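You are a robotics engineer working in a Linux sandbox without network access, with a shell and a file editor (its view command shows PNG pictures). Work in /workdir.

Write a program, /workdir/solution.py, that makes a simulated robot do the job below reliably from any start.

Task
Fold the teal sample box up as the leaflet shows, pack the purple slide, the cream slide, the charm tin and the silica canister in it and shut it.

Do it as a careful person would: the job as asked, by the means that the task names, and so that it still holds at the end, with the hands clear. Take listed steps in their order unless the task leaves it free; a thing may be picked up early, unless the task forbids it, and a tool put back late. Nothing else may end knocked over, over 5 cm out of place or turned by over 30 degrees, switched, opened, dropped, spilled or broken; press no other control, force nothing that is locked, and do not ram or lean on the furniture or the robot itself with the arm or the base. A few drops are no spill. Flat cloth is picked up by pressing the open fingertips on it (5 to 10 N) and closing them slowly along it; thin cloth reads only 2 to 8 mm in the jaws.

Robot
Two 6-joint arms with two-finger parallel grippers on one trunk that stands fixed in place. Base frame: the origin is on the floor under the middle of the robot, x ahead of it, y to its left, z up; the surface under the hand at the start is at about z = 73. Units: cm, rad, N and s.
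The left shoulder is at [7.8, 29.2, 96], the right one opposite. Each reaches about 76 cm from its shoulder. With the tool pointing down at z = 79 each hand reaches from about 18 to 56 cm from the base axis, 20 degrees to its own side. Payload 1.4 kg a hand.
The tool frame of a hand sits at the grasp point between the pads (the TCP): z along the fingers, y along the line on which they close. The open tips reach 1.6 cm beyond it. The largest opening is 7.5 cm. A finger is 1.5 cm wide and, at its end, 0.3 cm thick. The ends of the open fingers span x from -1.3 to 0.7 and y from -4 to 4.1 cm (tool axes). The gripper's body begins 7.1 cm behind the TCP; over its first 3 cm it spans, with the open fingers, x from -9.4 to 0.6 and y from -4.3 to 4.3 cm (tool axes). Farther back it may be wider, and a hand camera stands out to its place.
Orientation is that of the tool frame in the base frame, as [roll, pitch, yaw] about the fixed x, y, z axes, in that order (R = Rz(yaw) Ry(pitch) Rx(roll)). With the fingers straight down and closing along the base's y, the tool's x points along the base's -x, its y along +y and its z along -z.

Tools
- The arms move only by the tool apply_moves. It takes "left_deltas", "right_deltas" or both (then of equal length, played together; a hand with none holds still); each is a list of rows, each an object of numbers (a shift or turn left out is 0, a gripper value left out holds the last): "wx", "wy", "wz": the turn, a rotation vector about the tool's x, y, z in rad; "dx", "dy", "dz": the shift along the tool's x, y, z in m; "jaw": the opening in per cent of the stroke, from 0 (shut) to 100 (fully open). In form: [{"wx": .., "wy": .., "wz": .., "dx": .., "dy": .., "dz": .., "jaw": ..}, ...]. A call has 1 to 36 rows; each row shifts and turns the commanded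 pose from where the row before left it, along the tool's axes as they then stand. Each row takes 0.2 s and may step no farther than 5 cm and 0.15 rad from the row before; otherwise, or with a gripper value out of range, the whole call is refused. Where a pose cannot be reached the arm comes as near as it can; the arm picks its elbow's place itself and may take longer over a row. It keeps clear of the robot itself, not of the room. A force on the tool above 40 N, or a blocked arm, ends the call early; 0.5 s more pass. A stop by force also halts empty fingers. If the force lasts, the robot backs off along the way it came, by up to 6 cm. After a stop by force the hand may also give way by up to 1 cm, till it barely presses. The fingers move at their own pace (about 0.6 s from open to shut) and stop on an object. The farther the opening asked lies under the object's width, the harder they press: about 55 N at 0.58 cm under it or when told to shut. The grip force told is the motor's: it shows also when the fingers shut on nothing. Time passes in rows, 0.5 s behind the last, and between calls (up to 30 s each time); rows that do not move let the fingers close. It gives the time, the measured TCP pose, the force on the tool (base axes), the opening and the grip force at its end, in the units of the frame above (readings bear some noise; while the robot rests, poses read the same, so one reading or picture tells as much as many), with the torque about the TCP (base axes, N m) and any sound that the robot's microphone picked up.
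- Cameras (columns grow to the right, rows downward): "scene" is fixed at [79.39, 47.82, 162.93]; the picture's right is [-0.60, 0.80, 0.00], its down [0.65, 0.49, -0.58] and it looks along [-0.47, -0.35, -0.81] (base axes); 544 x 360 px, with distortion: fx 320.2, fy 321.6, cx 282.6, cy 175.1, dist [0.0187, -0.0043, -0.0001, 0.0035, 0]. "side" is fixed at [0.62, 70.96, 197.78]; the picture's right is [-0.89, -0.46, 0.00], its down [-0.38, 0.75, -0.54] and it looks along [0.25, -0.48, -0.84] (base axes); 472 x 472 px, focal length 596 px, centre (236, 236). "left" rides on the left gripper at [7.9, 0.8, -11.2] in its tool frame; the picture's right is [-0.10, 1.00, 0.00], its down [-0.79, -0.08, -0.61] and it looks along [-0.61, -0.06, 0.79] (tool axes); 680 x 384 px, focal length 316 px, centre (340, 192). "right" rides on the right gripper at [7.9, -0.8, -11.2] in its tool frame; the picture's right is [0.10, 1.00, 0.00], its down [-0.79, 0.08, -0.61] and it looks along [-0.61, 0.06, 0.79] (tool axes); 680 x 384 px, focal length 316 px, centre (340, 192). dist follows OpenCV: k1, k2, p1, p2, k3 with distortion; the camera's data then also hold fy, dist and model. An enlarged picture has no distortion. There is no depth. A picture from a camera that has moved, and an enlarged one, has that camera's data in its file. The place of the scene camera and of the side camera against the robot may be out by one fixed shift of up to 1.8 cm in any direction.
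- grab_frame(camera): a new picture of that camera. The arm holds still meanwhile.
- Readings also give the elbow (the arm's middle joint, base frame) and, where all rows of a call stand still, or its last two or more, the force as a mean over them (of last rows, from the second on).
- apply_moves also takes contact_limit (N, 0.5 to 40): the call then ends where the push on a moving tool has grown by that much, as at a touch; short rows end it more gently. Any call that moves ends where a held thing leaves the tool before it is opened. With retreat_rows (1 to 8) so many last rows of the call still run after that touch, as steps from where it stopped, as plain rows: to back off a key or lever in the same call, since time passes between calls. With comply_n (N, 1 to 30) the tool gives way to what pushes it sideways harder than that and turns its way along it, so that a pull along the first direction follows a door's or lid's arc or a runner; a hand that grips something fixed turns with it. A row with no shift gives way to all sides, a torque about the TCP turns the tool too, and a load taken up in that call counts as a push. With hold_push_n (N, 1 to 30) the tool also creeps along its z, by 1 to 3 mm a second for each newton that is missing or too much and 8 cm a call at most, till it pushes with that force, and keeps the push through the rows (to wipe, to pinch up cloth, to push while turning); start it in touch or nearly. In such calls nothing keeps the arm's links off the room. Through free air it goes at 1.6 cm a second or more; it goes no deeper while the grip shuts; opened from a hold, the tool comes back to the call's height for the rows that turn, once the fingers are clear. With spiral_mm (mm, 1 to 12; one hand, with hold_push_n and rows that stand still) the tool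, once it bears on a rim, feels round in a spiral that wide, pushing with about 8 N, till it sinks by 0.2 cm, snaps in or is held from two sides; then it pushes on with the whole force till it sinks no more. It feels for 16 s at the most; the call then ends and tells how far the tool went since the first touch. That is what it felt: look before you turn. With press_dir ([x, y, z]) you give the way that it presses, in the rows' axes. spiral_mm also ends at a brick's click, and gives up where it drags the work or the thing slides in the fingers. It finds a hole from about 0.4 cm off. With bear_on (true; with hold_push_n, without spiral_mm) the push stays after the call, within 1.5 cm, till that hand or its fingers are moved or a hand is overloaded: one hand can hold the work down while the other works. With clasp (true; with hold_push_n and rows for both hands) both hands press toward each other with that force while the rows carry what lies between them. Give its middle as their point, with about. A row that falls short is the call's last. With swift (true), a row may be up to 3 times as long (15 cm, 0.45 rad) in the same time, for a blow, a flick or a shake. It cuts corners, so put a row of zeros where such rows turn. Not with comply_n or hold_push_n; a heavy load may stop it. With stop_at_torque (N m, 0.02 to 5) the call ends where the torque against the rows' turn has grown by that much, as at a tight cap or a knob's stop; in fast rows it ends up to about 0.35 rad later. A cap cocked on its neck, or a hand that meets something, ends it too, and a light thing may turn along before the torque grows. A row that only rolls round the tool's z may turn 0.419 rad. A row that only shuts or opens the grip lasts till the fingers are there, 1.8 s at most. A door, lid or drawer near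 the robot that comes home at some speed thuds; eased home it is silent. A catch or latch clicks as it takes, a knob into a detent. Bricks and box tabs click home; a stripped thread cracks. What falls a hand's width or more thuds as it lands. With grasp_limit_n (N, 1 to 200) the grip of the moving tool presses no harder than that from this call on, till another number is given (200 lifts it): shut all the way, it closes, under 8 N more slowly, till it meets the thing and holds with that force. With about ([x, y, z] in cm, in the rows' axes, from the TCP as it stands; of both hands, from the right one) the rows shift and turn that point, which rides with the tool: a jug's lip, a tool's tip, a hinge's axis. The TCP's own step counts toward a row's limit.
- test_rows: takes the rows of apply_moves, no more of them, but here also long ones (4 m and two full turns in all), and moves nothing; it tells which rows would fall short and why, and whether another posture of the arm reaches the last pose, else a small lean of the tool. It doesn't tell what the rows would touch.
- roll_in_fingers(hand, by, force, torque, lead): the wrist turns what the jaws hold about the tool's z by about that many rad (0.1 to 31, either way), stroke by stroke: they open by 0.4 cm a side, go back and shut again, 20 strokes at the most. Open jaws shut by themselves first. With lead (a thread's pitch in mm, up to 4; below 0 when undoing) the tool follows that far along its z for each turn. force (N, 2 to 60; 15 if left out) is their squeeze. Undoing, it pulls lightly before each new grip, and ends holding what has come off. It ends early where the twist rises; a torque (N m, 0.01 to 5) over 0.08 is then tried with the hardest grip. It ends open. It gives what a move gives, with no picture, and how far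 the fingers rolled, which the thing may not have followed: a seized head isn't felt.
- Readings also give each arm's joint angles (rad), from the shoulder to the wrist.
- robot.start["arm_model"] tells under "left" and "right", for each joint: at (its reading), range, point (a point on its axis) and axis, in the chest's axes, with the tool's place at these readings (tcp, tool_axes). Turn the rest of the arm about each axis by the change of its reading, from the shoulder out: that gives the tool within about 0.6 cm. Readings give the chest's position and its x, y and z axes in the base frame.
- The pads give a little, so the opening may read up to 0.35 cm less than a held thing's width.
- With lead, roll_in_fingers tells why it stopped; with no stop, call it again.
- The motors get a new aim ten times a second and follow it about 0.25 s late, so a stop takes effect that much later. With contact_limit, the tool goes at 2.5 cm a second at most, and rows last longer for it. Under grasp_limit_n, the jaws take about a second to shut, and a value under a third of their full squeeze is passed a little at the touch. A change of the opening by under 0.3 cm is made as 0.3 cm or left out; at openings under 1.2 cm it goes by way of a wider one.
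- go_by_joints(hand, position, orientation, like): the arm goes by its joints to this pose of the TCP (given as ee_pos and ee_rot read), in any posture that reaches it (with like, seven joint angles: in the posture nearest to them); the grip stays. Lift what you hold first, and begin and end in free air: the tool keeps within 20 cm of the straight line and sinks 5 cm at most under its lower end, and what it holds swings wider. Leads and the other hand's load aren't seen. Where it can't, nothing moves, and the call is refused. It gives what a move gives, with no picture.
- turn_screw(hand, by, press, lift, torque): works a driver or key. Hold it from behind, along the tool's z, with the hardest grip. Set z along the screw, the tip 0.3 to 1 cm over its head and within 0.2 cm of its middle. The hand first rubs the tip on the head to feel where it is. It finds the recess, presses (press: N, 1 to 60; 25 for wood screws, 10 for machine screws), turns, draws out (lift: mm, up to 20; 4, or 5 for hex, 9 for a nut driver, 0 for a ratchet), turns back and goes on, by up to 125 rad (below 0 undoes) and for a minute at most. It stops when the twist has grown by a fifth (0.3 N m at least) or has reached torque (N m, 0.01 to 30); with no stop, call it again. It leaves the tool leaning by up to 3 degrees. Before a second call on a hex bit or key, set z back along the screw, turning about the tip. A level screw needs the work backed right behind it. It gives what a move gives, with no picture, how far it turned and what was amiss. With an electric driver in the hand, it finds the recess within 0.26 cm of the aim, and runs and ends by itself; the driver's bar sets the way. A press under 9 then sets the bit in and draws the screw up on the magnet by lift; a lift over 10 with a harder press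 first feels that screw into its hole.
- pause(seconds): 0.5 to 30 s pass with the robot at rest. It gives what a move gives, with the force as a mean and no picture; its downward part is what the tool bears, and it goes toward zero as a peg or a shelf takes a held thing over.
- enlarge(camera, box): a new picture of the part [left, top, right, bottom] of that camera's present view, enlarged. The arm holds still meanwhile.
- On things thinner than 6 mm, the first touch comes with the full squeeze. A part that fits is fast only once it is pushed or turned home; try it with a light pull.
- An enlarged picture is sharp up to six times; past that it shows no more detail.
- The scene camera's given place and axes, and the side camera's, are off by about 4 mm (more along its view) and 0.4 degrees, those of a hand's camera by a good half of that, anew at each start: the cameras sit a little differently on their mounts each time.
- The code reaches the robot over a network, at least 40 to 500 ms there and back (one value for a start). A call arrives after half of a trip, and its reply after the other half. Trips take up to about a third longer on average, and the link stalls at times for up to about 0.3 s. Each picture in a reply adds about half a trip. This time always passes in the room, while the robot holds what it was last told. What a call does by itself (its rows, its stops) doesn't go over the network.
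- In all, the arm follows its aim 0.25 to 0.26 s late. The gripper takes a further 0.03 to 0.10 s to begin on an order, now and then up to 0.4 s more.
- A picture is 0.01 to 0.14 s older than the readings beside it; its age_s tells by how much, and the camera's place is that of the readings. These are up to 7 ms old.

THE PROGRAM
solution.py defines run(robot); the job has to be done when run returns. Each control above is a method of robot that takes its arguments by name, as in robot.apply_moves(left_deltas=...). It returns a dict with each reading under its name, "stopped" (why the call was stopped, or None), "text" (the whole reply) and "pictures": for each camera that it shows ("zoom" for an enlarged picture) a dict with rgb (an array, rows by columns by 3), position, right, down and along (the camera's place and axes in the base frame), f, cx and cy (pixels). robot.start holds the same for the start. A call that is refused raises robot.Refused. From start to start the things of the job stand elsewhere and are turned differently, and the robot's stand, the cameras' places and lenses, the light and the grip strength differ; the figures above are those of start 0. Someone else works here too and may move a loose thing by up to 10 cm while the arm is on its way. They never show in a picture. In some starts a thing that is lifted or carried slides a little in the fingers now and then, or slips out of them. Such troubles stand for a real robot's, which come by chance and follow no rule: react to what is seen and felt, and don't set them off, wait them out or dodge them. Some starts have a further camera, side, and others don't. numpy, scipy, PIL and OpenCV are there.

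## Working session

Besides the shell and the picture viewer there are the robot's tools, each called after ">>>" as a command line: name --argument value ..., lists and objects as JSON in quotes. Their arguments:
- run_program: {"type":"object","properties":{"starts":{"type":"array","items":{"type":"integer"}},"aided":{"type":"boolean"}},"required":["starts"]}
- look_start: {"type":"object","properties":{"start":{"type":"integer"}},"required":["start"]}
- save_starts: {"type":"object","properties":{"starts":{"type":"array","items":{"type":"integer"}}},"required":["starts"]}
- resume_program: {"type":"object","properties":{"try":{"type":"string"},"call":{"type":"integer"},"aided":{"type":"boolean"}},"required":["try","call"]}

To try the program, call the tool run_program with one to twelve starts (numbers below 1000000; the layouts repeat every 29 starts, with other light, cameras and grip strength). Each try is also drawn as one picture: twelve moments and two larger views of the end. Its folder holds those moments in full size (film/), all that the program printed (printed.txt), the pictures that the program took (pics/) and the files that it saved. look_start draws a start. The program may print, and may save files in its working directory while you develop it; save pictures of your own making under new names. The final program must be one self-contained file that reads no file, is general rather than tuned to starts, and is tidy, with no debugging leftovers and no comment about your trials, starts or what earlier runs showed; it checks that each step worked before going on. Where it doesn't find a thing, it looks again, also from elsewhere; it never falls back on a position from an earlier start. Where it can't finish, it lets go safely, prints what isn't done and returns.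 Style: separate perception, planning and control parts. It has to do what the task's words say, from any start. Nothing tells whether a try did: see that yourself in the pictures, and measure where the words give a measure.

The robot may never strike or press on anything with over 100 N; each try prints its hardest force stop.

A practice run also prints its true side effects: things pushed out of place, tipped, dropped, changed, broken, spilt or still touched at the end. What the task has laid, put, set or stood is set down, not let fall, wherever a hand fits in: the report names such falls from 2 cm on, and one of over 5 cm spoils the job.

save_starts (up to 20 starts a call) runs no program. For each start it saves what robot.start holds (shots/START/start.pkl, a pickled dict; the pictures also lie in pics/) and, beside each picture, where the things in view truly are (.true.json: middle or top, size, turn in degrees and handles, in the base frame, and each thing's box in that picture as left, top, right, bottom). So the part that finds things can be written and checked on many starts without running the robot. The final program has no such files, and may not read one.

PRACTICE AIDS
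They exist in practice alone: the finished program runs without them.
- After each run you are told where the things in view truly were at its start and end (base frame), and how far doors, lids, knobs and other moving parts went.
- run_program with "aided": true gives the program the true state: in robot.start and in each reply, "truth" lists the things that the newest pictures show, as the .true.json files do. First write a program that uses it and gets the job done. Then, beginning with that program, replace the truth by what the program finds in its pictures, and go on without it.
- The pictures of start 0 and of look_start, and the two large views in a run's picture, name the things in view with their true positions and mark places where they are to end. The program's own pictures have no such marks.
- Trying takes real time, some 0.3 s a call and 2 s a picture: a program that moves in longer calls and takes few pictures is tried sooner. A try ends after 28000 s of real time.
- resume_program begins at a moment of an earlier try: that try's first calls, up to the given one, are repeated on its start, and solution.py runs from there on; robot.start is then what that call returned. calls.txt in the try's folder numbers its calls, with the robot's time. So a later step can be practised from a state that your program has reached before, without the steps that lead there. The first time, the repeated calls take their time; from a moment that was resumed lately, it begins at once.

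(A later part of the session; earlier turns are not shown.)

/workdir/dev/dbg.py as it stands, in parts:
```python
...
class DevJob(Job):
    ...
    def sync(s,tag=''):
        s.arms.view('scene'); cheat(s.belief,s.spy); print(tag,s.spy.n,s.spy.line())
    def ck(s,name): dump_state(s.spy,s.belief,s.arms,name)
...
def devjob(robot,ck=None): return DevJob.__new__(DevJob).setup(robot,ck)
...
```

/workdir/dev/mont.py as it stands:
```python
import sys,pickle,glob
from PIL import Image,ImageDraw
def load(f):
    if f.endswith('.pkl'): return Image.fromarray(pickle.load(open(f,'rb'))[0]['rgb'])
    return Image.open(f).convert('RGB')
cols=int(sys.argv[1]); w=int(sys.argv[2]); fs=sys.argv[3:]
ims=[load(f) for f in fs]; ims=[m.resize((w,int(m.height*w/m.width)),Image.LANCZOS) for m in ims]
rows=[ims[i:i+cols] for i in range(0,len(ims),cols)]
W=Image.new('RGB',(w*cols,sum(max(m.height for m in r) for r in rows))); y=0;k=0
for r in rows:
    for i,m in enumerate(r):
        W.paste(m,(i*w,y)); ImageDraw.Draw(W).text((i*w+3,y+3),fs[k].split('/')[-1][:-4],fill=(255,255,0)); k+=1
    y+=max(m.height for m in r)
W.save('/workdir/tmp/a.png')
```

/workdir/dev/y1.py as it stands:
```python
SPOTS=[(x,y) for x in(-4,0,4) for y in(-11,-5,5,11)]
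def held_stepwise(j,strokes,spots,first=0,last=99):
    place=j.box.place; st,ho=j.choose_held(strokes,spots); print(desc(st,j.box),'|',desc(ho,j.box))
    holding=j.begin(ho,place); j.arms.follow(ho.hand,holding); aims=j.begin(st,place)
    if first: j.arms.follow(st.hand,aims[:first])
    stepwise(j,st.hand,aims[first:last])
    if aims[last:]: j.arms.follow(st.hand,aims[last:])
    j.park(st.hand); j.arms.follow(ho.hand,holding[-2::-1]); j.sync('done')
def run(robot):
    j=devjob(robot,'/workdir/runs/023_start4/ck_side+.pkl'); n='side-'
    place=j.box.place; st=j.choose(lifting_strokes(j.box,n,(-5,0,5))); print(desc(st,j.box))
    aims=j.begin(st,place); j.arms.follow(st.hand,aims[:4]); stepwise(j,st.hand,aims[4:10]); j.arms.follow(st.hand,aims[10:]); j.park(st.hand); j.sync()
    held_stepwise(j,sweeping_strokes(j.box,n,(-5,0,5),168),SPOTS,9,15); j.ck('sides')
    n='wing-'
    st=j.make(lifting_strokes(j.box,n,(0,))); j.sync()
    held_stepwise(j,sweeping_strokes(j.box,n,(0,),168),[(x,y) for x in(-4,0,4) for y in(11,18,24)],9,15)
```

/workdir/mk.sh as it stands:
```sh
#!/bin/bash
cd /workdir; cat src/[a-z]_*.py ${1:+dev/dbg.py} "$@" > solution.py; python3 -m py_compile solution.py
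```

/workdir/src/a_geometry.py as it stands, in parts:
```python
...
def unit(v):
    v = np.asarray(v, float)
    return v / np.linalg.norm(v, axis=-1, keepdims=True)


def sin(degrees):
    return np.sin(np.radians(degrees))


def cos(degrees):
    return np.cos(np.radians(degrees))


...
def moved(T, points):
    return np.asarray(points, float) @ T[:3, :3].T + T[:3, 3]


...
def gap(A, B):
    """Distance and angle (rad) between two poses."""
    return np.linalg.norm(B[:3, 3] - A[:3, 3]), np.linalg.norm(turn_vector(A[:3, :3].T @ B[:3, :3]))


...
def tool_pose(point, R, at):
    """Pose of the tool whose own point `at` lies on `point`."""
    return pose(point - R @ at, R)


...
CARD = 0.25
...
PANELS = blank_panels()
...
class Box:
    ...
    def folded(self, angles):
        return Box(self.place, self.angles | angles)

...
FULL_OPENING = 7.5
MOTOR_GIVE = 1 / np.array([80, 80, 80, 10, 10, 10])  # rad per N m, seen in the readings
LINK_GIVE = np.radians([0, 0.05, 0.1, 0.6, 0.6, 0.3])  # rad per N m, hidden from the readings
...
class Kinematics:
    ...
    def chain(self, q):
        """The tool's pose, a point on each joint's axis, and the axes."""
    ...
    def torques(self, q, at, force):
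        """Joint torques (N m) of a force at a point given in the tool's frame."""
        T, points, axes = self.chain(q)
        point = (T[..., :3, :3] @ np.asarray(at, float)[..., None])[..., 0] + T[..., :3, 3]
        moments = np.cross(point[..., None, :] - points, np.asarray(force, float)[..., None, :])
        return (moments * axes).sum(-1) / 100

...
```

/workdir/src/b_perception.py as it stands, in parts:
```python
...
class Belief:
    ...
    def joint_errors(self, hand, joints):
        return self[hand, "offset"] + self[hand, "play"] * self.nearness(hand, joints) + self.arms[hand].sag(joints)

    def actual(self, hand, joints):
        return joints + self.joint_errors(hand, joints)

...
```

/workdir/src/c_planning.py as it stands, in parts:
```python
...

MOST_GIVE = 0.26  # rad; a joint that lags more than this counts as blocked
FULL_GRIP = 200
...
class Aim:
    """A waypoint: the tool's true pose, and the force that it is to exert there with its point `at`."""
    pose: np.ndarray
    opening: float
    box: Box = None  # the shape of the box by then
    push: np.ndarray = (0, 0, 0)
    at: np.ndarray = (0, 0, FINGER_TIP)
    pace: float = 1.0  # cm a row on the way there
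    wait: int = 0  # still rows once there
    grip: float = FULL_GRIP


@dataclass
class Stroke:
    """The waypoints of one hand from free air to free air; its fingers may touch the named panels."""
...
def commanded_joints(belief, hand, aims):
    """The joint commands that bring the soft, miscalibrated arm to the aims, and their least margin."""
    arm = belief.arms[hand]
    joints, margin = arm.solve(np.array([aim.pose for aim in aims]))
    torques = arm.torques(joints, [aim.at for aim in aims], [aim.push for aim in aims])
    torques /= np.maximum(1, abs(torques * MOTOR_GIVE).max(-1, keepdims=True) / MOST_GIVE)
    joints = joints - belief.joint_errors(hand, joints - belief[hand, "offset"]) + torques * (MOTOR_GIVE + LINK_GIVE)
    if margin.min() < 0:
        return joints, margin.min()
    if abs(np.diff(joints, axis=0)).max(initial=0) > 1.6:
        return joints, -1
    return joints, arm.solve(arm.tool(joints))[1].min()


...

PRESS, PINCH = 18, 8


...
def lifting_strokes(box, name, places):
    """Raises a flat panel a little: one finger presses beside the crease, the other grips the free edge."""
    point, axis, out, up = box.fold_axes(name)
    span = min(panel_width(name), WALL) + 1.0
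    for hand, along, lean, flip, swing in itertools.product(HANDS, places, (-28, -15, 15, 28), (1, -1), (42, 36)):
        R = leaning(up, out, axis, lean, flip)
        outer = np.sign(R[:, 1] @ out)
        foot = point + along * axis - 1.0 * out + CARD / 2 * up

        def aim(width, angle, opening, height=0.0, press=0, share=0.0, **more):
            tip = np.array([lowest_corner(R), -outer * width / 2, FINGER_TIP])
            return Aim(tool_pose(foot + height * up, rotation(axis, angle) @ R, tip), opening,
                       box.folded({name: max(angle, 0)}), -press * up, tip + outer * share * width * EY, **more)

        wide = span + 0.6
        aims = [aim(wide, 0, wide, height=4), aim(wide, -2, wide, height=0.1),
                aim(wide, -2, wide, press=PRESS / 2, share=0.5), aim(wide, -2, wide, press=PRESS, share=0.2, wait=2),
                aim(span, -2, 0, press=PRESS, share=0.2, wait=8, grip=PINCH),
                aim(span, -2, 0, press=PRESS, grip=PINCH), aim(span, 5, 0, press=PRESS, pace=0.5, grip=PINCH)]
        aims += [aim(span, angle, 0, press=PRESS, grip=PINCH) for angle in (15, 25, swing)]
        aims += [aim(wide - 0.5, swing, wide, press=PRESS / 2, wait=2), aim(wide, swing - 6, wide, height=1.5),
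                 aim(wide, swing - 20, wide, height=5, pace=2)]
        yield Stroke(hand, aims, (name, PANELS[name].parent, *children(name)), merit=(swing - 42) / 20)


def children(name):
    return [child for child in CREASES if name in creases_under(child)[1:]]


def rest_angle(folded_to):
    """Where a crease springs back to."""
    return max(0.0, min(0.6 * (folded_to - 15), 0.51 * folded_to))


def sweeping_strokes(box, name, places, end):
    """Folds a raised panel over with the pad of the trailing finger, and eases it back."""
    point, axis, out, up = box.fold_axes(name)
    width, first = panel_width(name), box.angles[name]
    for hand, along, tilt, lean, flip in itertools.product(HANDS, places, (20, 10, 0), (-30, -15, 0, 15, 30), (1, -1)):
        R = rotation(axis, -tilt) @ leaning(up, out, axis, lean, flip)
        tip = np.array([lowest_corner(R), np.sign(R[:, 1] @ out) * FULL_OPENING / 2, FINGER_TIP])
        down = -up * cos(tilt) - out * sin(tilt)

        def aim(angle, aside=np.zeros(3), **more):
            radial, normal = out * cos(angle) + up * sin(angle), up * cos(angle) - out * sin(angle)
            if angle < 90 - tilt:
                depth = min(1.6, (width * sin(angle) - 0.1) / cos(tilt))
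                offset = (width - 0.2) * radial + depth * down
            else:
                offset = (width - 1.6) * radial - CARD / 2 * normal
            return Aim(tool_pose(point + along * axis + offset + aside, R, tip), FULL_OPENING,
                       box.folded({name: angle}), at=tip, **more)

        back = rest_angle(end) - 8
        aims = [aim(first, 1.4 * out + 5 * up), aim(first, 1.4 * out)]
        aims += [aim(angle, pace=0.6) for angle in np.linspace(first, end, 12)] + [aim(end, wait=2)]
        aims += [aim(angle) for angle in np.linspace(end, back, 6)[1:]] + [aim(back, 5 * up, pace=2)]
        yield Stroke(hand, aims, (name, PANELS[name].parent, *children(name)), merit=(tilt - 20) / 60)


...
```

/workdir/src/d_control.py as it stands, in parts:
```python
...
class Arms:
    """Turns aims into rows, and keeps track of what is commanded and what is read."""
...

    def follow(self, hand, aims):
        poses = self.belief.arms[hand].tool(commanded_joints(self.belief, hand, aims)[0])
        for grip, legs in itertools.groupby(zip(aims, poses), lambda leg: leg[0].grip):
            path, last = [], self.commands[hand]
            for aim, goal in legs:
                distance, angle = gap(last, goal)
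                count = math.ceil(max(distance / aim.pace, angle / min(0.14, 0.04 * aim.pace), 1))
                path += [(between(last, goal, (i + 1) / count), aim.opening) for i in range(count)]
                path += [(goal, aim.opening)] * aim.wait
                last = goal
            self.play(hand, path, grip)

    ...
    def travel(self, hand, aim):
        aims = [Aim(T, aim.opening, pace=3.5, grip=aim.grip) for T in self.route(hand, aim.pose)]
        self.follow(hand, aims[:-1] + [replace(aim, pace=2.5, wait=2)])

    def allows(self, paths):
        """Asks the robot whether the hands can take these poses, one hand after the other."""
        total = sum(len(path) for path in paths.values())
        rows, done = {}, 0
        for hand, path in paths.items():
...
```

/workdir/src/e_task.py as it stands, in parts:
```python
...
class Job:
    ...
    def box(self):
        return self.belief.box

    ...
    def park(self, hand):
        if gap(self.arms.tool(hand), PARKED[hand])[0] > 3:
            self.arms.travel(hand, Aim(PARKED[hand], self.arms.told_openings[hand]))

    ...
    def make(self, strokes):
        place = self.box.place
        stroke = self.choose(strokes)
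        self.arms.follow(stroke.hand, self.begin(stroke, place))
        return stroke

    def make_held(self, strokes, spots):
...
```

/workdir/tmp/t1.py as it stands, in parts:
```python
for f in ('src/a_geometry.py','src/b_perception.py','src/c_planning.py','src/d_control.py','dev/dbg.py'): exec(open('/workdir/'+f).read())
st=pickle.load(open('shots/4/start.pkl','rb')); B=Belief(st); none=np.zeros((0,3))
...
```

>>> resume_program --try "023_start4" --call 38 --aided true

```text
start 4: the program crashed; ended at 197 s after 35 calls; force stops 0; side effects: none; picture: runs/026_start4/film.png
truly, at the start (base frame, cm): teal sample box middle [41.2, 5.8, 73.1], turned -179.0 degrees; purple slide middle [29.1, 44.7, 75.2], turned -108.0 degrees; teal sample box inside top [41.2, 5.6, 73.3], turned -179.0 degrees; cream slide middle [52.5, 45.4, 75.2], turned 34.0 degrees; charm tin middle [26.9, -25.5, 74.1], turned 13.0 degrees; silica canister middle [43.0, -36.8, 74.5], turned 57.0 degrees; teal sample box inner wall middle [41.0, 22.9, 73.1], turned to -0.0 degrees (shut 90.0, open 0.0); teal sample box right front ear middle [27.5, 15.8, 73.1], turned to -0.0 degrees (shut 90.0, open 0.0); teal sample box wall top middle [41.0, 19.7, 73.1], turned to -0.0 degrees (shut 90.0, open 0.0); teal sample box front wall middle [41.1, 16.4, 73.1], turned to -0.0 degrees (shut 90.0, open 0.0); teal sample box right side middle [27.6, 5.6, 73.1], turned to 0.0 degrees (shut 90.0, open 0.0); teal sample box right back ear middle [27.8, -4.7, 73.1], turned to 0.0 degrees (shut 90.0, open 0.0); teal sample box right lid wing middle [29.1, -15.5, 73.1], turned to 0.0 degrees (shut 90.0, open 0.0); teal sample box left front ear middle [54.7, 16.2, 73.1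], turned to -0.0 degrees (shut 90.0, open 0.0); teal sample box back wall middle [41.4, -4.8, 73.1], turned to -0.0 degrees (shut 90.0, open 0.0); teal sample box lid middle [41.5, -14.9, 73.1], turned to -0.0 degrees (shut 90.0, open 0.0)
truly, at the end (base frame, cm): teal sample box middle [40.5, 5.7, 73.2], turned -177.0 degrees; purple slide middle [29.1, 44.7, 75.2], turned -108.0 degrees; teal sample box inside top [40.5, 5.5, 73.3], turned -177.0 degrees; cream slide middle [52.5, 45.4, 75.2], turned 34.0 degrees; charm tin middle [26.9, -25.5, 74.1], turned 13.0 degrees; silica canister middle [43.0, -36.8, 74.5], turned 57.0 degrees; teal sample box left lid wing middle [53.9, -14.7, 73.5], turned to 9.5 degrees (shut 90.0, open 0.0); teal sample box lid middle [41.5, -15.0, 73.2], turned to 0.0 degrees (shut 90.0, open 0.0); teal sample box left back ear middle [53.2, -3.9, 75.6], turned to 0.0 degrees (shut 90.0, open 0.0); teal sample box lid flap middle [42.0, -24.6, 73.2], turned to 0.2 degrees (shut 90.0, open 0.0); teal sample box back wall middle [41.0, -4.9, 73.2], turned to -0.0 degrees (shut 90.0, open 0.0); teal sample box right lid wing middle [29.1, -15.9, 73.2], turned to 0.0 degrees (shut 90.0, open 0.0); teal sample box left side middle [52.7, 6.3, 75.6], turned to 57.1 degrees (shut 90.0, open 0.0); teal sample box right back ear middle [29.3, -5.1, 75.9], turned to -1.2 degrees (shut 90.0, open 0.0); teal sample box inner wall middle [39.6, 22.8, 73.2], turned to -0.0 degrees (shut 90.0, open 0.0); teal sample box right front ear middle [28.3, 15.4, 75.9], turned to -1.2 degrees (shut 90.0, open 0.0)
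truly, parts that move: teal sample box inner wall turns from 90 (shut) to 0 (open) degrees: -0 at the start, -0 to -0 on the way, -0 at the end; teal sample box right front ear turns from 90 (shut) to 0 (open) degrees: -0 at the start, -1.3 to -0 on the way, -1.2 at the end; teal sample box wall top turns from 90 (shut) to 0 (open) degrees: -0 at the start, -0 to -0 on the way, -0 at the end; teal sample box front wall turns from 90 (shut) to 0 (open) degrees: -0 at the start, -0 to 0.1 on the way, 0 at the end; teal sample box right side turns from 90 (shut) to 0 (open) degrees: 0 at the start, 0 to 71.5 on the way, 71 at the end; teal sample box right back ear turns from 90 (shut) to 0 (open) degrees: 0 at the start, -1.3 to 0 on the way, -1.2 at the end; teal sample box right lid wing turns from 90 (shut) to 0 (open) degrees: 0 at the start, 0 to 0 on the way, 0 at the end; teal sample box left front ear turns from 90 (shut) to 0 (open) degrees: -0 at the start, -0 to -0 on the way, 0 at the end
5.6 -4.5 1.7] [-9.4 -4.6 0.1] w 6.43 F [-4.  2. 16.] [41.4 5.8 -179.0] s+=71 s-=19 fe+=-1 be+=-1?
4 g12.3 [-14.8 -4.5 2.5] [-9.0 -4.6 -0.0] w 6.37 F [-3.  1. 17.] [41.4 5.8 -179.0] s+=71 s-=30 fe+=-1 be+=-1?
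   call 48 stopped in row 6 (left hand): the arm was blocked (hand on something outside); the commanded pose is now the measured one []
STOP 5 stopped in row 6 (left hand): the arm was blocked (hand on something outside); the commanded pose is now the measured one
5 [-12.4 -4.3 3.1] [-10.5 -4.3 1.4] w 2.58 F [-1. -0.  0.] [41.3 5.9 -179.0] s+=71 s-=9 fe+=-1 be+=-1?
 51 [40.5 5.8 -177.0] s+=71 s-=9? fe+=-1 be+=-1
left m=-0.17 p=[-12.8 -4.8 2.8] z=[0.15 0.50 -0.85] x=[-0.09 0.87 0.49] | right m=0.00 p=[0.1 4.9 1.9] z=[-0.22 0.14 -0.97] x=[0.81 -0.53 -0.26]
   look 57 left 0.47
0 g1.8 [-3.7 -4.7 5.6] [-11.2 -4.9 4.7] w 7.5 F [-5.  1.  1.] [40.5 5.8 -177.0] s+=71 s-=81 fe+=-1? be+=-1
1 g2.2 [-3.1 -4.6 5.4] [-10.6 -4.8 4.6] w 7.5 F [-9.  1.  0.] [40.5 5.8 -177.0] s+=71 s-=87 fe+=-1? be+=-1
2 g2.4 [-2.5 -4.5 5.0] [-10.0 -4.7 4.2] w 7.5 F [-7. -1.  1.] [40.5 5.8 -177.0] s+=71 s-=94 fe+=-1? be+=-1
3 g2.7 [-2.1 -4.5 4.3] [-9.5 -4.6 3.6] w 7.5 F [-4. -0.  2.] [40.5 5.8 -177.0] s+=71 s-=102 fe+=-1? be+=-1
4 g3.1 [-2.0 -4.3 3.8] [-9.5 -4.5 3.2] w 7.5 F [-3. -1.  4.] [40.5 5.8 -177.0] s+=71 s-=104 fe+=-1? be+=-1
5 g3.1 [-2.0 -4.3 3.8] [-9.5 -4.5 3.2] w 7.5 F [-4. -1.  4.] [40.5 5.8 -177.0] s+=71 s-=104 fe+=-1? be+=-1
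done 68 [40.5 5.8 -177.0] s+=71 s-=57 fe+=-1 be+=-1
CK sides call 68
   call 73 stopped in row 26 (right hand): the arm was blocked (hand on something outside); the commanded pose is now the measured one []
Traceback (most recent call last):
  File "solution.py", line 1151, in run
    st=j.make(lifting_strokes(j.box,n,(0,))); j.sync()
  File "solution.py", line 1028, in make
    self.arms.follow(stroke.hand, self.begin(stroke, place))
    ~~~~~~~~~~~~~~~~^^^^^^^^^^^^^^^^^^^^^^^^^^^^^^^^^^^^^^^^
  File "solution.py", line 908, in follow
    self.play(hand, path, grip)
    ~~~~~~~~~^^^^^^^^^^^^^^^^^^
  File "solution.py", line 924, in play
    raise Stopped(self.reading["stopped"] or "out of reach")
<run_path>.Stopped: stopped in row 26 (right hand): the arm was blocked (hand on something outside); the commanded pose is now the measured one
```

```bash
cd /workdir && grep -A1 -E "^(4[2-9]|5[5-9]|6[0-4]|7[2-3]) apply" runs/026_start4/log.txt | grep gap | cut -c1-130; ls runs/026_start4/film; python3 dev/mont.py 3 540 runs/026_start4/film/0[5-9]* runs/026_start4/v057*.png
```

```text
      l gap 8.1 10d F[-3.1 -0.0 17.6] w7.46 | r gap 0.2 0d F[1.4 -0.3 0.0] w7.5
      l gap 8.2 10d F[2.2 -1.1 17.5] w7.02 | r gap 0.2 0d F[1.1 -0.1 0.2] w7.5
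      l gap 7.6 9d F[-1.0 -0.9 18.5] w7.01 | r gap 0.2 0d F[0.0 -0.8 -0.5] w7.5
      l gap 8.6 12d F[1.2 -0.3 16.1] w6.7 | r gap 0.2 0d F[0.6 -0.7 0.5] w7.5
      l gap 10.5 17d F[3.7 -1.5 16.4] w6.43 | r gap 0.2 0d F[0.6 0.9 0.6] w7.5
      l gap 12.3 21d F[3.2 -0.8 16.6] w6.37 | r gap 0.2 0d F[1.5 -1.0 -0.1] w7.5
      l gap 14.3 26d F[0.9 0.2 0.0] w2.58 | r gap 0.2 0d F[-1.4 -1.3 0.7] w7.5
      l gap 1.3 2d F[-6.6 3.2 -0.9] w7.5 | r gap 0.2 0d F[0.2 -0.4 0.1] w7.5
      l gap 0.2 3d F[2.1 0.4 0.4] w7.5 | r gap 7.6 10d F[-1.2 -1.9 19.7] w5.98
      l gap 1.3 3d F[0.3 0.0 0.5] w7.5 | r gap 7.6 10d F[-1.7 -1.9 20.4] w5.98
      l gap 1.8 3d F[5.7 0.0 0.3] w7.5 | r gap 7.6 10d F[-0.8 -2.3 21.0] w5.98
      l gap 1.8 3d F[5.3 -1.0 1.3] w7.5 | r gap 7.6 10d F[-1.5 -2.9 20.2] w5.98
      l gap 2.2 4d F[9.1 -0.9 0.0] w7.5 | r gap 7.6 10d F[-2.2 -1.0 20.8] w5.98
      l gap 2.4 4d F[6.8 1.1 1.2] w7.5 | r gap 7.6 10d F[-1.4 -1.9 19.8] w5.98
      l gap 2.7 5d F[4.3 0.7 2.4] w7.5 | r gap 7.6 10d F[-1.6 -2.5 20.4] w5.98
      l gap 3.1 6d F[3.3 0.8 4.3] w7.5 | r gap 7.6 10d F[-0.9 -2.1 20.7] w5.98
      l gap 3.1 6d F[3.5 1.4 4.1] w7.5 | r gap 7.6 10d F[-1.9 -1.8 20.1] w5.98
      l gap 0.1 3d F[1.0 0.1 0.2] w7.5 | r gap 6.8 6d F[-4.0 -0.3 17.4] w6.59
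      l gap 0.1 3d F[-0.2 -0.1 0.6] w7.5 | r gap 13.9 25d F[0.9 0.6 -0.4] w0.96
00_107s.png
01_107s.png
02_116s.png
03_122s.png
04_130s.png
05_141s.png
06_152s.png
07_162s.png
08_172s.png
09_180s.png
10_190s.png
11_197s.png
```

View /workdir/tmp/a.png

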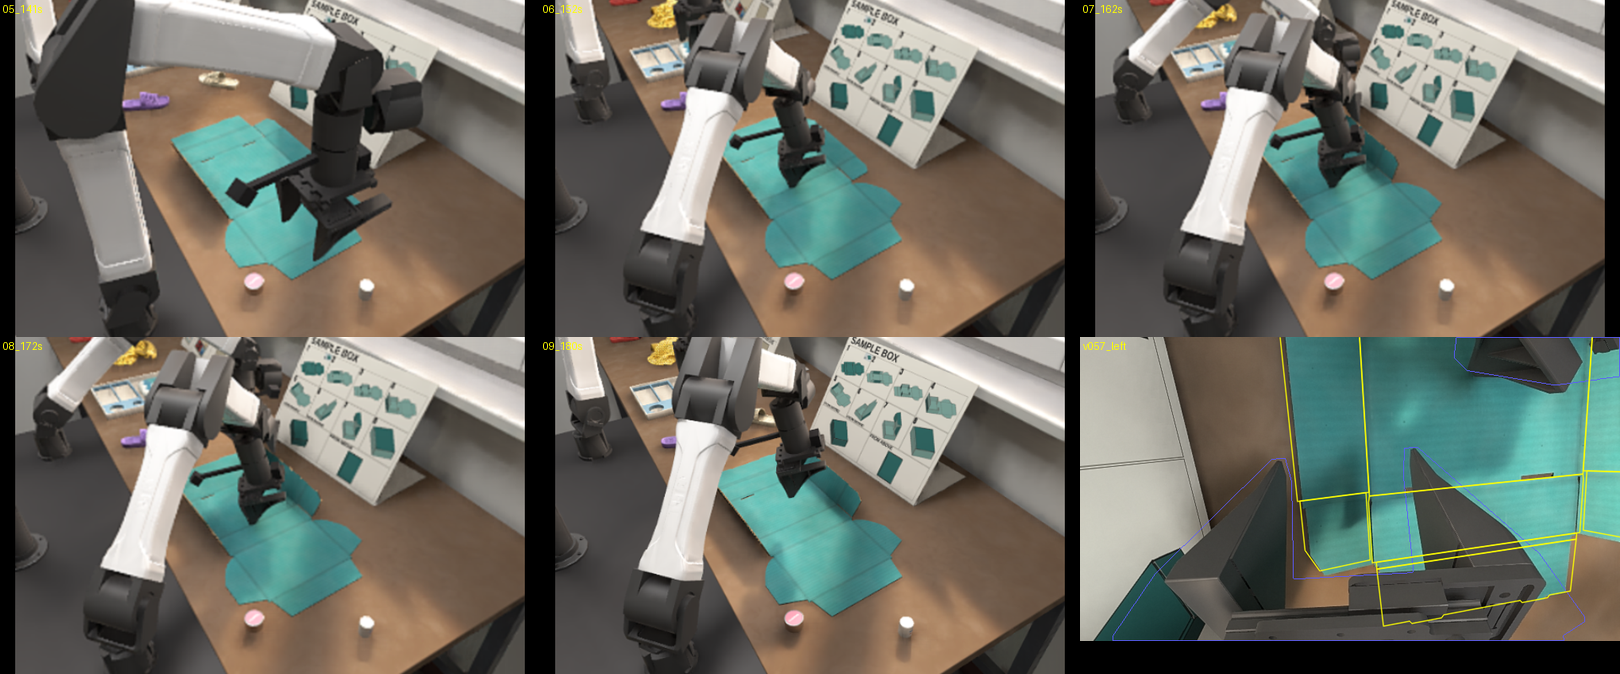

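```bash
cd /workdir && python3 - <<'E'
s=open('src/c_planning.py').read()
a=s.index("    torques = arm.torques(joints"); b=s.index("    if margin.min() < 0:")
s=s[:a]+'''    give = arm.torques(joints, [aim.at for aim in aims], [aim.push for aim in aims]) * (MOTOR_GIVE + LINK_GIVE)
    lag = np.linalg.norm((arm.chain(joints)[2] * give[..., None]).sum(1), axis=1, keepdims=True)
    joints = joints - belief.joint_errors(hand, joints - belief[hand, "offset"]) + give / np.maximum(1, lag / MOST_LAG)
'''+s[b:]
s=s.replace("MOST_GIVE = 0.26  # rad; a joint that lags more than this counts as blocked","MOST_LAG = 0.29  # rad; an arm that lags much more than this counts as blocked")
open('src/c_planning.py','w').write(s)
s=open('src/d_control.py').read()
s=s.replace('''        self.follow(hand, aims[:-1] + [replace(aim, pace=2.5, wait=2)])
''','''        self.follow(hand, aims[:-1] + [replace(aim, pace=2.5, wait=2)])
        distance, angle = gap(self.commands[hand], self.poses[hand])
        if distance > 0.6 or angle > 0.025:
            self.commands[hand] = self.poses[hand]
            self.follow(hand, [replace(aim, wait=2)])
''')
open('src/d_control.py','w').write(s)
E
./mk.sh dev/y1.py
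```

```text
(no output)
```

>>> resume_program --try "023_start4" --call 38 --aided true

```text
start 4: the program ran to its end; ended at 246 s after 55 calls; force stops 0; side effects: none; picture: runs/027_start4/film.png
truly, at the start (base frame, cm): teal sample box middle [41.2, 5.8, 73.1], turned -179.0 degrees; purple slide middle [29.1, 44.7, 75.2], turned -108.0 degrees; teal sample box inside top [41.2, 5.6, 73.3], turned -179.0 degrees; cream slide middle [52.5, 45.4, 75.2], turned 34.0 degrees; charm tin middle [26.9, -25.5, 74.1], turned 13.0 degrees; silica canister middle [43.0, -36.8, 74.5], turned 57.0 degrees; teal sample box inner wall middle [41.0, 22.9, 73.1], turned to -0.0 degrees (shut 90.0, open 0.0); teal sample box right front ear middle [27.5, 15.8, 73.1], turned to -0.0 degrees (shut 90.0, open 0.0); teal sample box wall top middle [41.0, 19.7, 73.1], turned to -0.0 degrees (shut 90.0, open 0.0); teal sample box front wall middle [41.1, 16.4, 73.1], turned to -0.0 degrees (shut 90.0, open 0.0); teal sample box right side middle [27.6, 5.6, 73.1], turned to 0.0 degrees (shut 90.0, open 0.0); teal sample box right back ear middle [27.8, -4.7, 73.1], turned to 0.0 degrees (shut 90.0, open 0.0); teal sample box right lid wing middle [29.1, -15.5, 73.1], turned to 0.0 degrees (shut 90.0, open 0.0); teal sample box left front ear middle [54.7, 16.2, 73.1], turned to -0.0 degrees (shut 90.0, open 0.0); teal sample box back wall middle [41.4, -4.8, 73.1], turned to -0.0 degrees (shut 90.0, open 0.0); teal sample box lid middle [41.5, -14.9, 73.1], turned to -0.0 degrees (shut 90.0, open 0.0)
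truly, at the end (base frame, cm): teal sample box middle [40.2, 5.8, 73.2], turned -180.0 degrees; purple slide middle [29.1, 44.7, 75.2], turned -108.0 degrees; teal sample box inside top [40.2, 5.6, 73.3], turned -180.0 degrees; cream slide middle [52.5, 45.4, 75.2], turned 34.0 degrees; charm tin middle [26.9, -25.5, 74.1], turned 13.0 degrees; silica canister middle [43.0, -36.8, 74.5], turned 57.0 degrees; teal sample box back wall middle [40.2, -4.8, 73.1], turned to -0.0 degrees (shut 90.0, open 0.0); teal sample box left back ear middle [52.6, -4.5, 75.5], turned to 0.0 degrees (shut 90.0, open 0.0); teal sample box lid middle [40.2, -14.9, 73.1], turned to 0.0 degrees (shut 90.0, open 0.0); teal sample box left lid wing middle [51.8, -15.3, 74.9], turned to 52.1 degrees (shut 90.0, open 0.0); teal sample box left side middle [52.6, 5.8, 75.5], turned to 53.1 degrees (shut 90.0, open 0.0); teal sample box right back ear middle [28.5, -4.5, 75.9], turned to -1.2 degrees (shut 90.0, open 0.0); teal sample box right side middle [28.5, 5.7, 76.0], turned to 70.7 degrees (shut 90.0, open 0.0); teal sample box right lid wing middle [27.8, -15.3, 73.2], turned to 0.2 degrees (shut 90.0, open 0.0); teal sample box lid flap middle [40.3, -24.6, 73.2], turned to 0.3 degrees (shut 90.0, open 0.0); teal sample box front wall middle [40.1, 16.4, 73.2], turned to 0.0 degrees (shut 90.0, open 0.0)
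truly, parts that move: teal sample box inner wall turns from 90 (shut) to 0 (open) degrees: -0 at the start, -0 to -0 on the way, -0 at the end; teal sample box right front ear turns from 90 (shut) to 0 (open) degrees: -0 at the start, -1.3 to -0 on the way, -1.2 at the end; teal sample box wall top turns from 90 (shut) to 0 (open) degrees: -0 at the start, -0 to -0 on the way, -0 at the end; teal sample box front wall turns from 90 (shut) to 0 (open) degrees: -0 at the start, -0 to -0 on the way, 0 at the end; teal sample box right side turns from 90 (shut) to 0 (open) degrees: 0 at the start, 0 to 71.5 on the way, 70.7 at the end; teal sample box right back ear turns from 90 (shut) to 0 (open) degrees: 0 at the start, -1.3 to 0 on the way, -1.2 at the end; teal sample box right lid wing turns from 90 (shut) to 0 (open) degrees: 0 at the start, 0 to 0.2 on the way, 0.2 at the end; teal sample box left front ear turns from 90 (shut) to 0 (open) degrees: -0 at the start, -0 to -0 on the way, 0 at the end
0 g8.2 [-16.5 -4.7 -0.1] [-9.5 -4.9 -0.0] w 7.02 F [-3.  1. 18.] [41.5 5.8 -179.0] s+=71 fe+=-1 be+=-1?
1 g7.7 [-16.6 -4.7 -0.1] [-9.6 -4.9 0.0] w 7.01 F [-3.  1. 18.] [41.5 5.8 -179.0] s+=71 fe+=-1 be+=-1?
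2 g8.6 [-16.3 -4.5 0.7] [-9.4 -4.7 0.1] w 6.99 F [-4.  1. 17.] [41.5 5.8 -179.0] s+=71 s-=8 fe+=-1 be+=-1?
3 g10.1 [-15.7 -4.5 1.8] [-9.2 -4.6 0.1] w 6.74 F [-4.  1. 17.] [41.5 5.8 -179.0] s+=71 s-=19 fe+=-1 be+=-1?
4 g9.0 [-14.2 -4.6 2.3] [-9.3 -4.7 0.2] w 5.25 F [ 0. -1. 12.] [41.4 5.8 -179.0] s+=71 s-=9 fe+=-1 be+=-1?
5 g7.0 [-10.8 -4.7 1.4] [-9.6 -4.8 0.5] w 1.42 F [-3.  1.  6.] [41.5 6.0 -179.0] s+=71 s-=9 fe+=-1 be+=-1?
 51 [40.7 5.7 -178.0] s+=71 s-=9? fe+=-1 be+=-1
left m=-0.17 p=[-12.8 -4.8 2.8] z=[0.15 0.50 -0.85] x=[-0.09 0.87 0.49] | right m=0.00 p=[0.1 4.9 1.9] z=[-0.22 0.14 -0.97] x=[0.82 -0.51 -0.26]
   look 57 left 0.5
0 g2.0 [-3.9 -4.4 6.1] [-11.4 -4.4 5.4] w 7.5 F [-5.  1. -0.] [40.7 5.7 -178.0] s+=71 s-=79 fe+=-1? be+=-1
1 g2.4 [-3.3 -4.4 5.9] [-10.8 -4.4 5.3] w 7.5 F [-4. -0. -0.] [40.7 5.7 -178.0] s+=71 s-=85 fe+=-1? be+=-1
2 g2.8 [-2.8 -4.3 5.4] [-10.3 -4.4 4.9] w 7.5 F [-4. -0.  2.] [40.7 5.7 -178.0] s+=71 s-=90 fe+=-1? be+=-1
3 g3.1 [-2.4 -4.2 4.6] [-9.9 -4.3 4.2] w 7.5 F [-5. -0.  1.] [40.7 5.7 -178.0] s+=71 s-=94 fe+=-1? be+=-1
4 g3.7 [-2.4 -4.2 4.1] [-9.9 -4.2 3.8] w 7.5 F [-7.  1.  2.] [40.7 5.7 -178.0] s+=71 s-=95 fe+=-1? be+=-1
5 g3.7 [-2.4 -4.2 4.1] [-9.9 -4.2 3.7] w 7.5 F [-3. -1.  3.] [40.7 5.7 -178.0] s+=71 s-=95 fe+=-1? be+=-1
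done 68 [40.7 5.7 -178.0] s+=71 s-=53 fe+=-1 be+=-1
CK sides call 68
 75 [40.2 5.8 -180.0] s+=71? s-=53 fe+=-1 be+=-1 w-=10
right m=-0.17 p=[-11.5 21.8 2.8] z=[0.15 -0.50 -0.85] x=[-0.09 -0.87 0.49] | left m=-0.00 p=[-3.9 11.0 1.9] z=[-0.26 0.00 -0.97] x=[0.97 -0.00 -0.26]
0 g1.8 [-11.1 21.7 4.3] [-3.7 21.6 5.0] w 7.5 F [-8.  0. -0.] [40.2 5.8 -180.0] s+=71 s-=53 fe+=-1? be+=-1 w-=79
1 g2.1 [-10.6 21.7 4.3] [-3.2 21.6 4.9] w 7.5 F [-7.  1.  1.] [40.2 5.8 -180.0] s+=71 s-=53 fe+=-1? be+=-1 w-=85
2 g2.4 [-10.3 21.7 4.0] [-2.8 21.6 4.6] w 7.5 F [-4.  0.  3.] [40.2 5.8 -180.0] s+=71 s-=53 fe+=-1? be+=-1 w-=89
3 g2.8 [-10.1 21.6 3.6] [-2.6 21.5 4.0] w 7.5 F [-4. -0.  2.] [40.2 5.8 -180.0] s+=71 s-=53 fe+=-1? be+=-1 w-=90
4 g3.2 [-10.1 21.6 3.3] [-2.6 21.4 3.6] w 7.5 F [-4.  1.  2.] [40.2 5.8 -180.0] s+=71 s-=53 fe+=-1? be+=-1 w-=91
5 g3.2 [-10.1 21.6 3.3] [-2.6 21.4 3.6] w 7.5 F [-3.  0.  3.] [40.2 5.8 -180.0] s+=71 s-=53 fe+=-1? be+=-1 w-=91
done 93 [40.2 5.8 -180.0] s+=71 s-=53 fe+=-1? be+=-1 w-=52
```

```bash
cd /workdir && python3 - <<'E'
s=open('src/c_planning.py').read()
a=s.index("        wide = span + 0.6"); b=s.index("        yield Stroke(hand, aims, (name, PANELS[name].parent, *children(name)), merit=(swing")
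s=s[:a]+'''        wide = span + 0.6
        pinch = dict(press=PRESS, grip=PINCH)
        aims = [aim(wide, -2, wide, height=0.3, pace=1.5), aim(wide, -2, wide, press=PRESS / 2, share=0.5),
                aim(wide, -2, wide, press=PRESS, share=0.2, wait=1, pace=1.5),
                aim(span, -2, 0, share=0.2, wait=7, **pinch), aim(span, 5, 0, **pinch),
                *(aim(span, angle, 0, pace=2.5, **pinch) for angle in (15, 25, swing)),
                aim(wide - 0.5, swing, wide, press=PRESS / 3, wait=1, pace=2.5),
                aim(wide, swing - 6, wide, height=1, pace=2), aim(wide, 10, wide, height=1.5, pace=2.5)]
        aims = [aim(wide, 0, wide, height=4), *aims, *aims, aim(wide, 5, wide, height=5, pace=2.5)]
'''+s[b:]
s=s.replace('''def sweeping_strokes(box''','''def crease_moment(name, angle, rest):
    """What it takes (N cm) to bend a crease to this angle from where it rests."""
    panel = PANELS[name]
    length = np.ptp(panel.outline @ panel.axis)
    return CREASE_STIFFNESS * length * max(0.0, angle - max(rest, rest_angle(angle)))


def sweeping_strokes(box''')
s=s.replace("PRESS, PINCH = 18, 8","PRESS, PINCH = 18, 8\nCREASE_STIFFNESS = 0.022  # N cm for each degree and each cm of its length")
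a=s.index("        def aim(angle, aside"); b=s.index("        yield Stroke(hand, aims, (name, PANELS[name].parent, *children(name)), merit=(tilt")
s=s[:a]+'''        def aim(angle, rest, aside=np.zeros(3), **more):
            radial, normal = out * cos(angle) + up * sin(angle), up * cos(angle) - out * sin(angle)
            if angle < 90 - tilt:
                depth = min(1.6, (width * sin(angle) - 0.1) / cos(tilt))
                offset, lever = (width - 0.2) * radial + depth * down, width
            else:
                offset, lever = (width - 1.6) * radial - CARD / 2 * normal, width - 1.6
            return Aim(tool_pose(point + along * axis + offset + aside, R, tip), FULL_OPENING,
                       box.folded({name: angle}), normal * crease_moment(name, angle, rest) / lever, tip, **more)

        rest = rest_angle(end)
        aims = [aim(first, first, 1.4 * out + 5 * up), aim(first, first, 1.4 * out)]
        aims += [aim(angle, first, pace=0.7, feel=angle > 50) for angle in np.linspace(first, end, 11)]
        aims += [aim(end, first, feel=True)]
        aims += [aim(angle, rest) for angle in np.linspace(end, rest - 12, 6)[1:]]
        aims += [aim(rest - 12, rest, 5 * up, pace=2)]
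'''+s[b:]
s=s.replace("    grip: float = FULL_GRIP\n","    grip: float = FULL_GRIP\n    feel: bool = False  # whether to check there if the push was right\n")
open('src/c_planning.py','w').write(s)
s=open('src/d_control.py').read()
s=s.replace('''    def follow(self, hand, aims):
''','''    def trailing(self, hand, aim):
        """How far the tool trails an aim along its push, and how far one more newton would bring it."""
        arm, way = self.belief.arms[hand], unit(aim.push)
        joints = self.belief.actual(hand, self.joints[hand])
        levers = arm.torques(joints, aim.at, way)
        tool = arm.tool(joints - LINK_GIVE * arm.torques(joints, aim.at, aim.push))
        return (moved(aim.pose, aim.at) - moved(tool, aim.at)) @ way, 100 * levers ** 2 @ (MOTOR_GIVE + LINK_GIVE)

    def follow(self, hand, aims):
        """Takes the aims in turn; at those that are felt, the push is fitted to what the card needs."""
        extra, batch = 0.0, []
        for aim in aims:
            if aim.feel:
                aim = replace(aim, push=aim.push + extra * unit(aim.push))
            batch.append(aim)
            if aim.feel:
                self.pass_through(hand, batch)
                lag, give = self.trailing(hand, aim)
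                extra, batch = np.clip(extra + 0.7 * lag / give, -0.8 * np.linalg.norm(aim.push), 8), []
        if batch:
            self.pass_through(hand, batch)

    def pass_through(self, hand, aims):
''')
open('src/d_control.py','w').write(s)
E
cat >> dev/dbg.py <<'E'
_trail=Arms.trailing
def _logged_trail(s,hand,aim):
    r=_trail(s,hand,aim); s.robot.log.write(f'      feel push {np.linalg.norm(aim.push):.1f} lag {r[0]:.2f} give {r[1]:.2f}\n'); return r
Arms.trailing=_logged_trail
E
cat > dev/lg.py <<'E'
import sys,re
# compact view of a run's log: lg.py RUN FIRST LAST
import glob
d=sorted(glob.glob(f'/workdir/runs/{int(sys.argv[1]):03d}_*'))[0] if sys.argv[1].isdigit() else sys.argv[1]
a,b=int(sys.argv[2]),int(sys.argv[3]); n=0; out=[]
for l in open(d+'/log.txt'):
    m=re.match(r'(\d+) (\w+)',l)
    if m:
        n=int(m.group(1)); l=re.sub(r"apply_moves \['(l|r)\w+'(.*?)\] None \[\]",r'\1',l.strip())
        if a<=n<=b: out.append(l)
    elif a<=n<=b and out:
        if 'gap' in l:
            h=out[-1].split()[1][0]; p=[x.strip() for x in l.split('|') if x.strip()[0]==h]; out[-1]+=' '+(p[0][2:] if p else '')
        else: out[-1]+=' '+l.strip()
print('\n'.join(o[:230] for o in out))
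E
cat > dev/y1.py <<'E'
SPOTS=[(x,y) for x in(-4,0,4) for y in(-11,-5,5,11)]
def run(robot):
    j=devjob(robot,'/workdir/runs/023_start4/ck_side+.pkl'); n='side-'
    st=j.make(lifting_strokes(j.box,n,(-5,0,5))); j.park(st.hand); j.sync()
    j.make_held(sweeping_strokes(j.box,n,(-5,0,5),165),SPOTS); j.sync()
    j.make_held(sweeping_strokes(j.box,'side+',(-5,0,5),160),SPOTS); j.sync(); j.ck('sides')
    n='wing-'
    st=j.make(lifting_strokes(j.box,n,(0,))); j.sync()
    j.make_held(sweeping_strokes(j.box,n,(0,),175),[(x,y) for x in(-4,0,4) for y in(11,18,24)]); j.sync()
E
./mk.sh dev/y1.py
```

```text
(no output)
```

>>> resume_program --try "023_start4" --call 38 --aided true

```text
start 4: the program crashed; ended at 206 s after 36 calls; force stops 0; side effects: sample box is still touched; picture: runs/028_start4/film.png
truly, at the start (base frame, cm): teal sample box middle [41.2, 5.8, 73.1], turned -179.0 degrees; purple slide middle [29.1, 44.7, 75.2], turned -108.0 degrees; teal sample box inside top [41.2, 5.6, 73.3], turned -179.0 degrees; cream slide middle [52.5, 45.4, 75.2], turned 34.0 degrees; charm tin middle [26.9, -25.5, 74.1], turned 13.0 degrees; silica canister middle [43.0, -36.8, 74.5], turned 57.0 degrees; teal sample box inner wall middle [41.0, 22.9, 73.1], turned to -0.0 degrees (shut 90.0, open 0.0); teal sample box right front ear middle [27.5, 15.8, 73.1], turned to -0.0 degrees (shut 90.0, open 0.0); teal sample box wall top middle [41.0, 19.7, 73.1], turned to -0.0 degrees (shut 90.0, open 0.0); teal sample box front wall middle [41.1, 16.4, 73.1], turned to -0.0 degrees (shut 90.0, open 0.0); teal sample box right side middle [27.6, 5.6, 73.1], turned to 0.0 degrees (shut 90.0, open 0.0); teal sample box right back ear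 middle [27.8, -4.7, 73.1], turned to 0.0 degrees (shut 90.0, open 0.0); teal sample box right lid wing middle [29.1, -15.5, 73.1], turned to 0.0 degrees (shut 90.0, open 0.0); teal sample box left front ear middle [54.7, 16.2, 73.1], turned to -0.0 degrees (shut 90.0, open 0.0); teal sample box back wall middle [41.4, -4.8, 73.1], turned to -0.0 degrees (shut 90.0, open 0.0); teal sample box lid middle [41.5, -14.9, 73.1], turned to -0.0 degrees (shut 90.0, open 0.0)
truly, at the end (base frame, cm): teal sample box middle [41.0, 5.7, 73.1], turned -178.0 degrees; purple slide middle [29.1, 44.7, 75.2], turned -108.0 degrees; teal sample box inside top [41.0, 5.5, 73.3], turned -178.0 degrees; cream slide middle [52.5, 45.4, 75.2], turned 34.0 degrees; charm tin middle [26.9, -25.5, 74.1], turned 13.0 degrees; silica canister middle [43.0, -36.8, 74.5], turned 57.0 degrees; teal sample box back wall middle [41.3, -4.9, 73.1], turned to 0.1 degrees (shut 90.0, open 0.0); teal sample box right front ear middle [29.1, 15.6, 75.9], turned to -1.2 degrees (shut 90.0, open 0.0); teal sample box right side middle [29.4, 5.4, 76.0], turned to 70.9 degrees (shut 90.0, open 0.0); teal sample box right back ear middle [29.7, -4.9, 75.9], turned to -1.2 degrees (shut 90.0, open 0.0); teal sample box left back ear middle [52.6, -4.2, 76.0], turned to -1.3 degrees (shut 90.0, open 0.0); teal sample box left side middle [52.3, 6.0, 76.1], turned to 78.2 degrees (shut 90.0, open 0.0); teal sample box lid middle [41.6, -15.0, 73.2], turned to -0.1 degrees (shut 90.0, open 0.0); teal sample box front wall middle [40.7, 16.3, 73.2], turned to 0.0 degrees (shut 90.0, open 0.0); teal sample box wall top middle [40.6, 19.6, 73.2], turned to -0.0 degrees (shut 90.0, open 0.0); teal sample box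 inner wall middle [40.6, 22.9, 73.2], turned to -0.0 degrees (shut 90.0, open 0.0)
truly, parts that move: teal sample box inner wall turns from 90 (shut) to 0 (open) degrees: -0 at the start, -0 to -0 on the way, -0 at the end; teal sample box right front ear turns from 90 (shut) to 0 (open) degrees: -0 at the start, -1.3 to -0 on the way, -1.2 at the end; teal sample box wall top turns from 90 (shut) to 0 (open) degrees: -0 at the start, -0 to -0 on the way, -0 at the end; teal sample box front wall turns from 90 (shut) to 0 (open) degrees: -0 at the start, -0 to 0.1 on the way, 0 at the end; teal sample box right side turns from 90 (shut) to 0 (open) degrees: 0 at the start, 0 to 71.5 on the way, 70.9 at the end; teal sample box right back ear turns from 90 (shut) to 0 (open) degrees: 0 at the start, -1.3 to 0 on the way, -1.2 at the end; teal sample box right lid wing turns from 90 (shut) to 0 (open) degrees: 0 at the start, 0 to 0 on the way, 0 at the end; teal sample box left front ear turns from 90 (shut) to 0 (open) degrees: -0 at the start, -5.2 to -0 on the way, -1.3 at the end
 48 [41.0 5.7 -178.0] s+=71 s-=9? fe+=-1 be+=-1
   look 54 left 0.47
 67 [41.0 5.7 -178.0] s+=71 s-=78 fe+=-1 fe-=-1 be+=-1 be-=-1
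solution.py:33: RuntimeWarning: invalid value encountered in divide
  return v / np.linalg.norm(v, axis=-1, keepdims=True)
  r = _umath_linalg.det(a, signature=signature)
Traceback (most recent call last):
  File "solution.py", line 1184, in run
    j.make_held(sweeping_strokes(j.box,'side+',(-5,0,5),160),SPOTS); j.sync(); j.ck('sides')
    ~~~~~~~~~~~^^^^^^^^^^^^^^^^^^^^^^^^^^^^^^^^^^^^^^^^^^^^^^^^^^^^
  File "solution.py", line 1074, in make_held
    self.arms.follow(stroke.hand, self.begin(stroke, place))
    ~~~~~~~~~~~~~~~~^^^^^^^^^^^^^^^^^^^^^^^^^^^^^^^^^^^^^^^^
  File "solution.py", line 926, in follow
    self.pass_through(hand, batch)
    ~~~~~~~~~~~~~~~~~^^^^^^^^^^^^^
  File "solution.py", line 937, in pass_through
    distance, angle = gap(last, goal)
                      ~~~^^^^^^^^^^^^
  File "solution.py", line 92, in gap
    return np.linalg.norm(B[:3, 3] - A[:3, 3]), np.linalg.norm(turn_vector(A[:3, :3].T @ B[:3, :3]))
                                                               ~~~~~~~~~~~^^^^^^^^^^^^^^^^^^^^^^^^^
  File "solution.py", line 54, in turn_vector
    return Rotation.from_matrix(R).as_rotvec()
           ~~~~~~~~~~~~~~~~~~~~^^^
  File "scipy/spatial/transform/_rotation.pyx", line 1159, in scipy.spatial.transform._rotation.Rotation.from_matrix
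numpy.linalg.LinAlgError: SVD did not converge
```

```bash
cd /workdir && python3 dev/lg.py 28 38 200 | sed 's/fe+=-1?\? //; s/be+=-1?\?//' | grep -v "gap 0.[0-3] 0d F[^l]*$"
```

```text
39 test []
40 l [41.3 5.8 -179.0] s+=72  gap 0.6 0d F[0.0 -0.1 1.1] w7.5 look left 0.76
42 l [41.3 5.8 -179.0] s+=72  gap 8.0 10d F[-1.1 -0.2 18.1] w7.46
43 l [41.3 5.8 -179.0] s+=71 s-=5  gap 8.2 14d F[0.6 -0.2 9.7] w4.51
44 l [41.1 5.7 -179.0] s+=71 s-=5  gap 8.0 10d F[-1.5 -0.8 18.3] w7.46
45 l [41.2 5.8 -179.0] s+=71 s-=9  gap 7.9 14d F[3.1 -2.2 6.1] w3.78
46 l [41.0 5.7 -178.0] s+=71 s-=9  gap 0.3 1d F[-5.9 1.9 -0.2] w7.49
49 test []
50 r [41.0 5.7 -178.0] s+=71 s-=9  gap 0.3 1d F[-0.8 -1.0 0.6] w6.0 look right 1.00
52 r [41.0 5.7 -178.0] s+=71 s-=9  gap 7.7 10d F[-1.9 -2.4 19.9] w5.98
53 l [41.0 5.7 -178.0] s+=71 s-=9  gap 0.4 0d F[0.5 0.3 0.8] w7.49 look left 0.47
55 l [41.0 5.7 -178.0] s+=71 s-=42  gap 1.7 4d F[3.7 -0.4 -1.6] w7.5 feel push 1.7 lag 0.94 give 0.44
56 l [41.0 5.7 -178.0] s+=71 s-=65  gap 2.6 6d F[6.1 -0.3 0.0] w7.5 feel push 3.5 lag 0.50 give 0.58
57 l [41.0 5.7 -178.0] s+=71 s-=99  gap 2.5 6d F[5.8 0.0 0.8] w7.5 feel push 5.4 lag -1.15 give 0.75
58 l [41.0 5.7 -178.0] s+=71 s-=120  gap 2.1 5d F[3.2 0.4 1.9] w7.49 feel push 4.8 lag -1.63 give 0.87
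59 l [41.0 5.7 -178.0] s+=71 s-=132  gap 1.9 5d F[4.7 -2.2 1.8] w7.49 feel push 4.1 lag -1.41 give 0.93
60 l [41.0 5.7 -178.0] s+=71 s-=135 fe-=-1  be-=-1 gap 2.4 5d F[5.0 -0.8 3.0] w7.49 feel push 3.6 lag -0.44 give 0.90
61 l [41.0 5.7 -178.0] s+=71 s-=135 fe-=-2  be-=-2 gap 3.3 6d F[4.4 1.0 4.9] w7.49 feel push 3.8 lag 0.62 give 0.81
62 l [41.0 5.7 -178.0] s+=71 s-=136 fe-=-4  be-=-4 gap 4.4 9d F[2.2 1.8 8.2] w7.49 feel push 4.9 lag 1.44 give 0.66
63 l [41.0 5.7 -178.0] s+=71 s-=138 fe-=-5  be-=-5 gap 5.3 11d F[2.6 1.6 8.8] w7.49 feel push 6.5 lag 1.42 give 0.65
64 l [41.0 5.7 -178.0] s+=71 s-=78 fe-=-1  be-=-1 gap 0.4 0d F[0.3 0.3 -1.7] w7.49
66 r [41.0 5.7 -178.0] s+=71 s-=78 fe-=-1  be-=-1 gap 0.6 1d F[-0.1 0.5 -1.0] w6.0
69 test []
70 r [41.0 5.7 -178.0] s+=71 s-=78 fe-=-1  be-=-1 gap 0.3 1d F[0.9 0.6 0.8] w6.0 look right 1.00
72 r [41.0 5.7 -178.0] s+=71 s-=78 fe-=-1?  be-=-1 gap 8.9 14d F[-1.0 -0.9 21.0] w5.98
73 l [41.0 5.7 -178.0] s+=71 s-=78 fe-=-1?  be-=-1 gap 0.1 1d F[0.2 0.7 1.9] w7.49 look left 0.75
```

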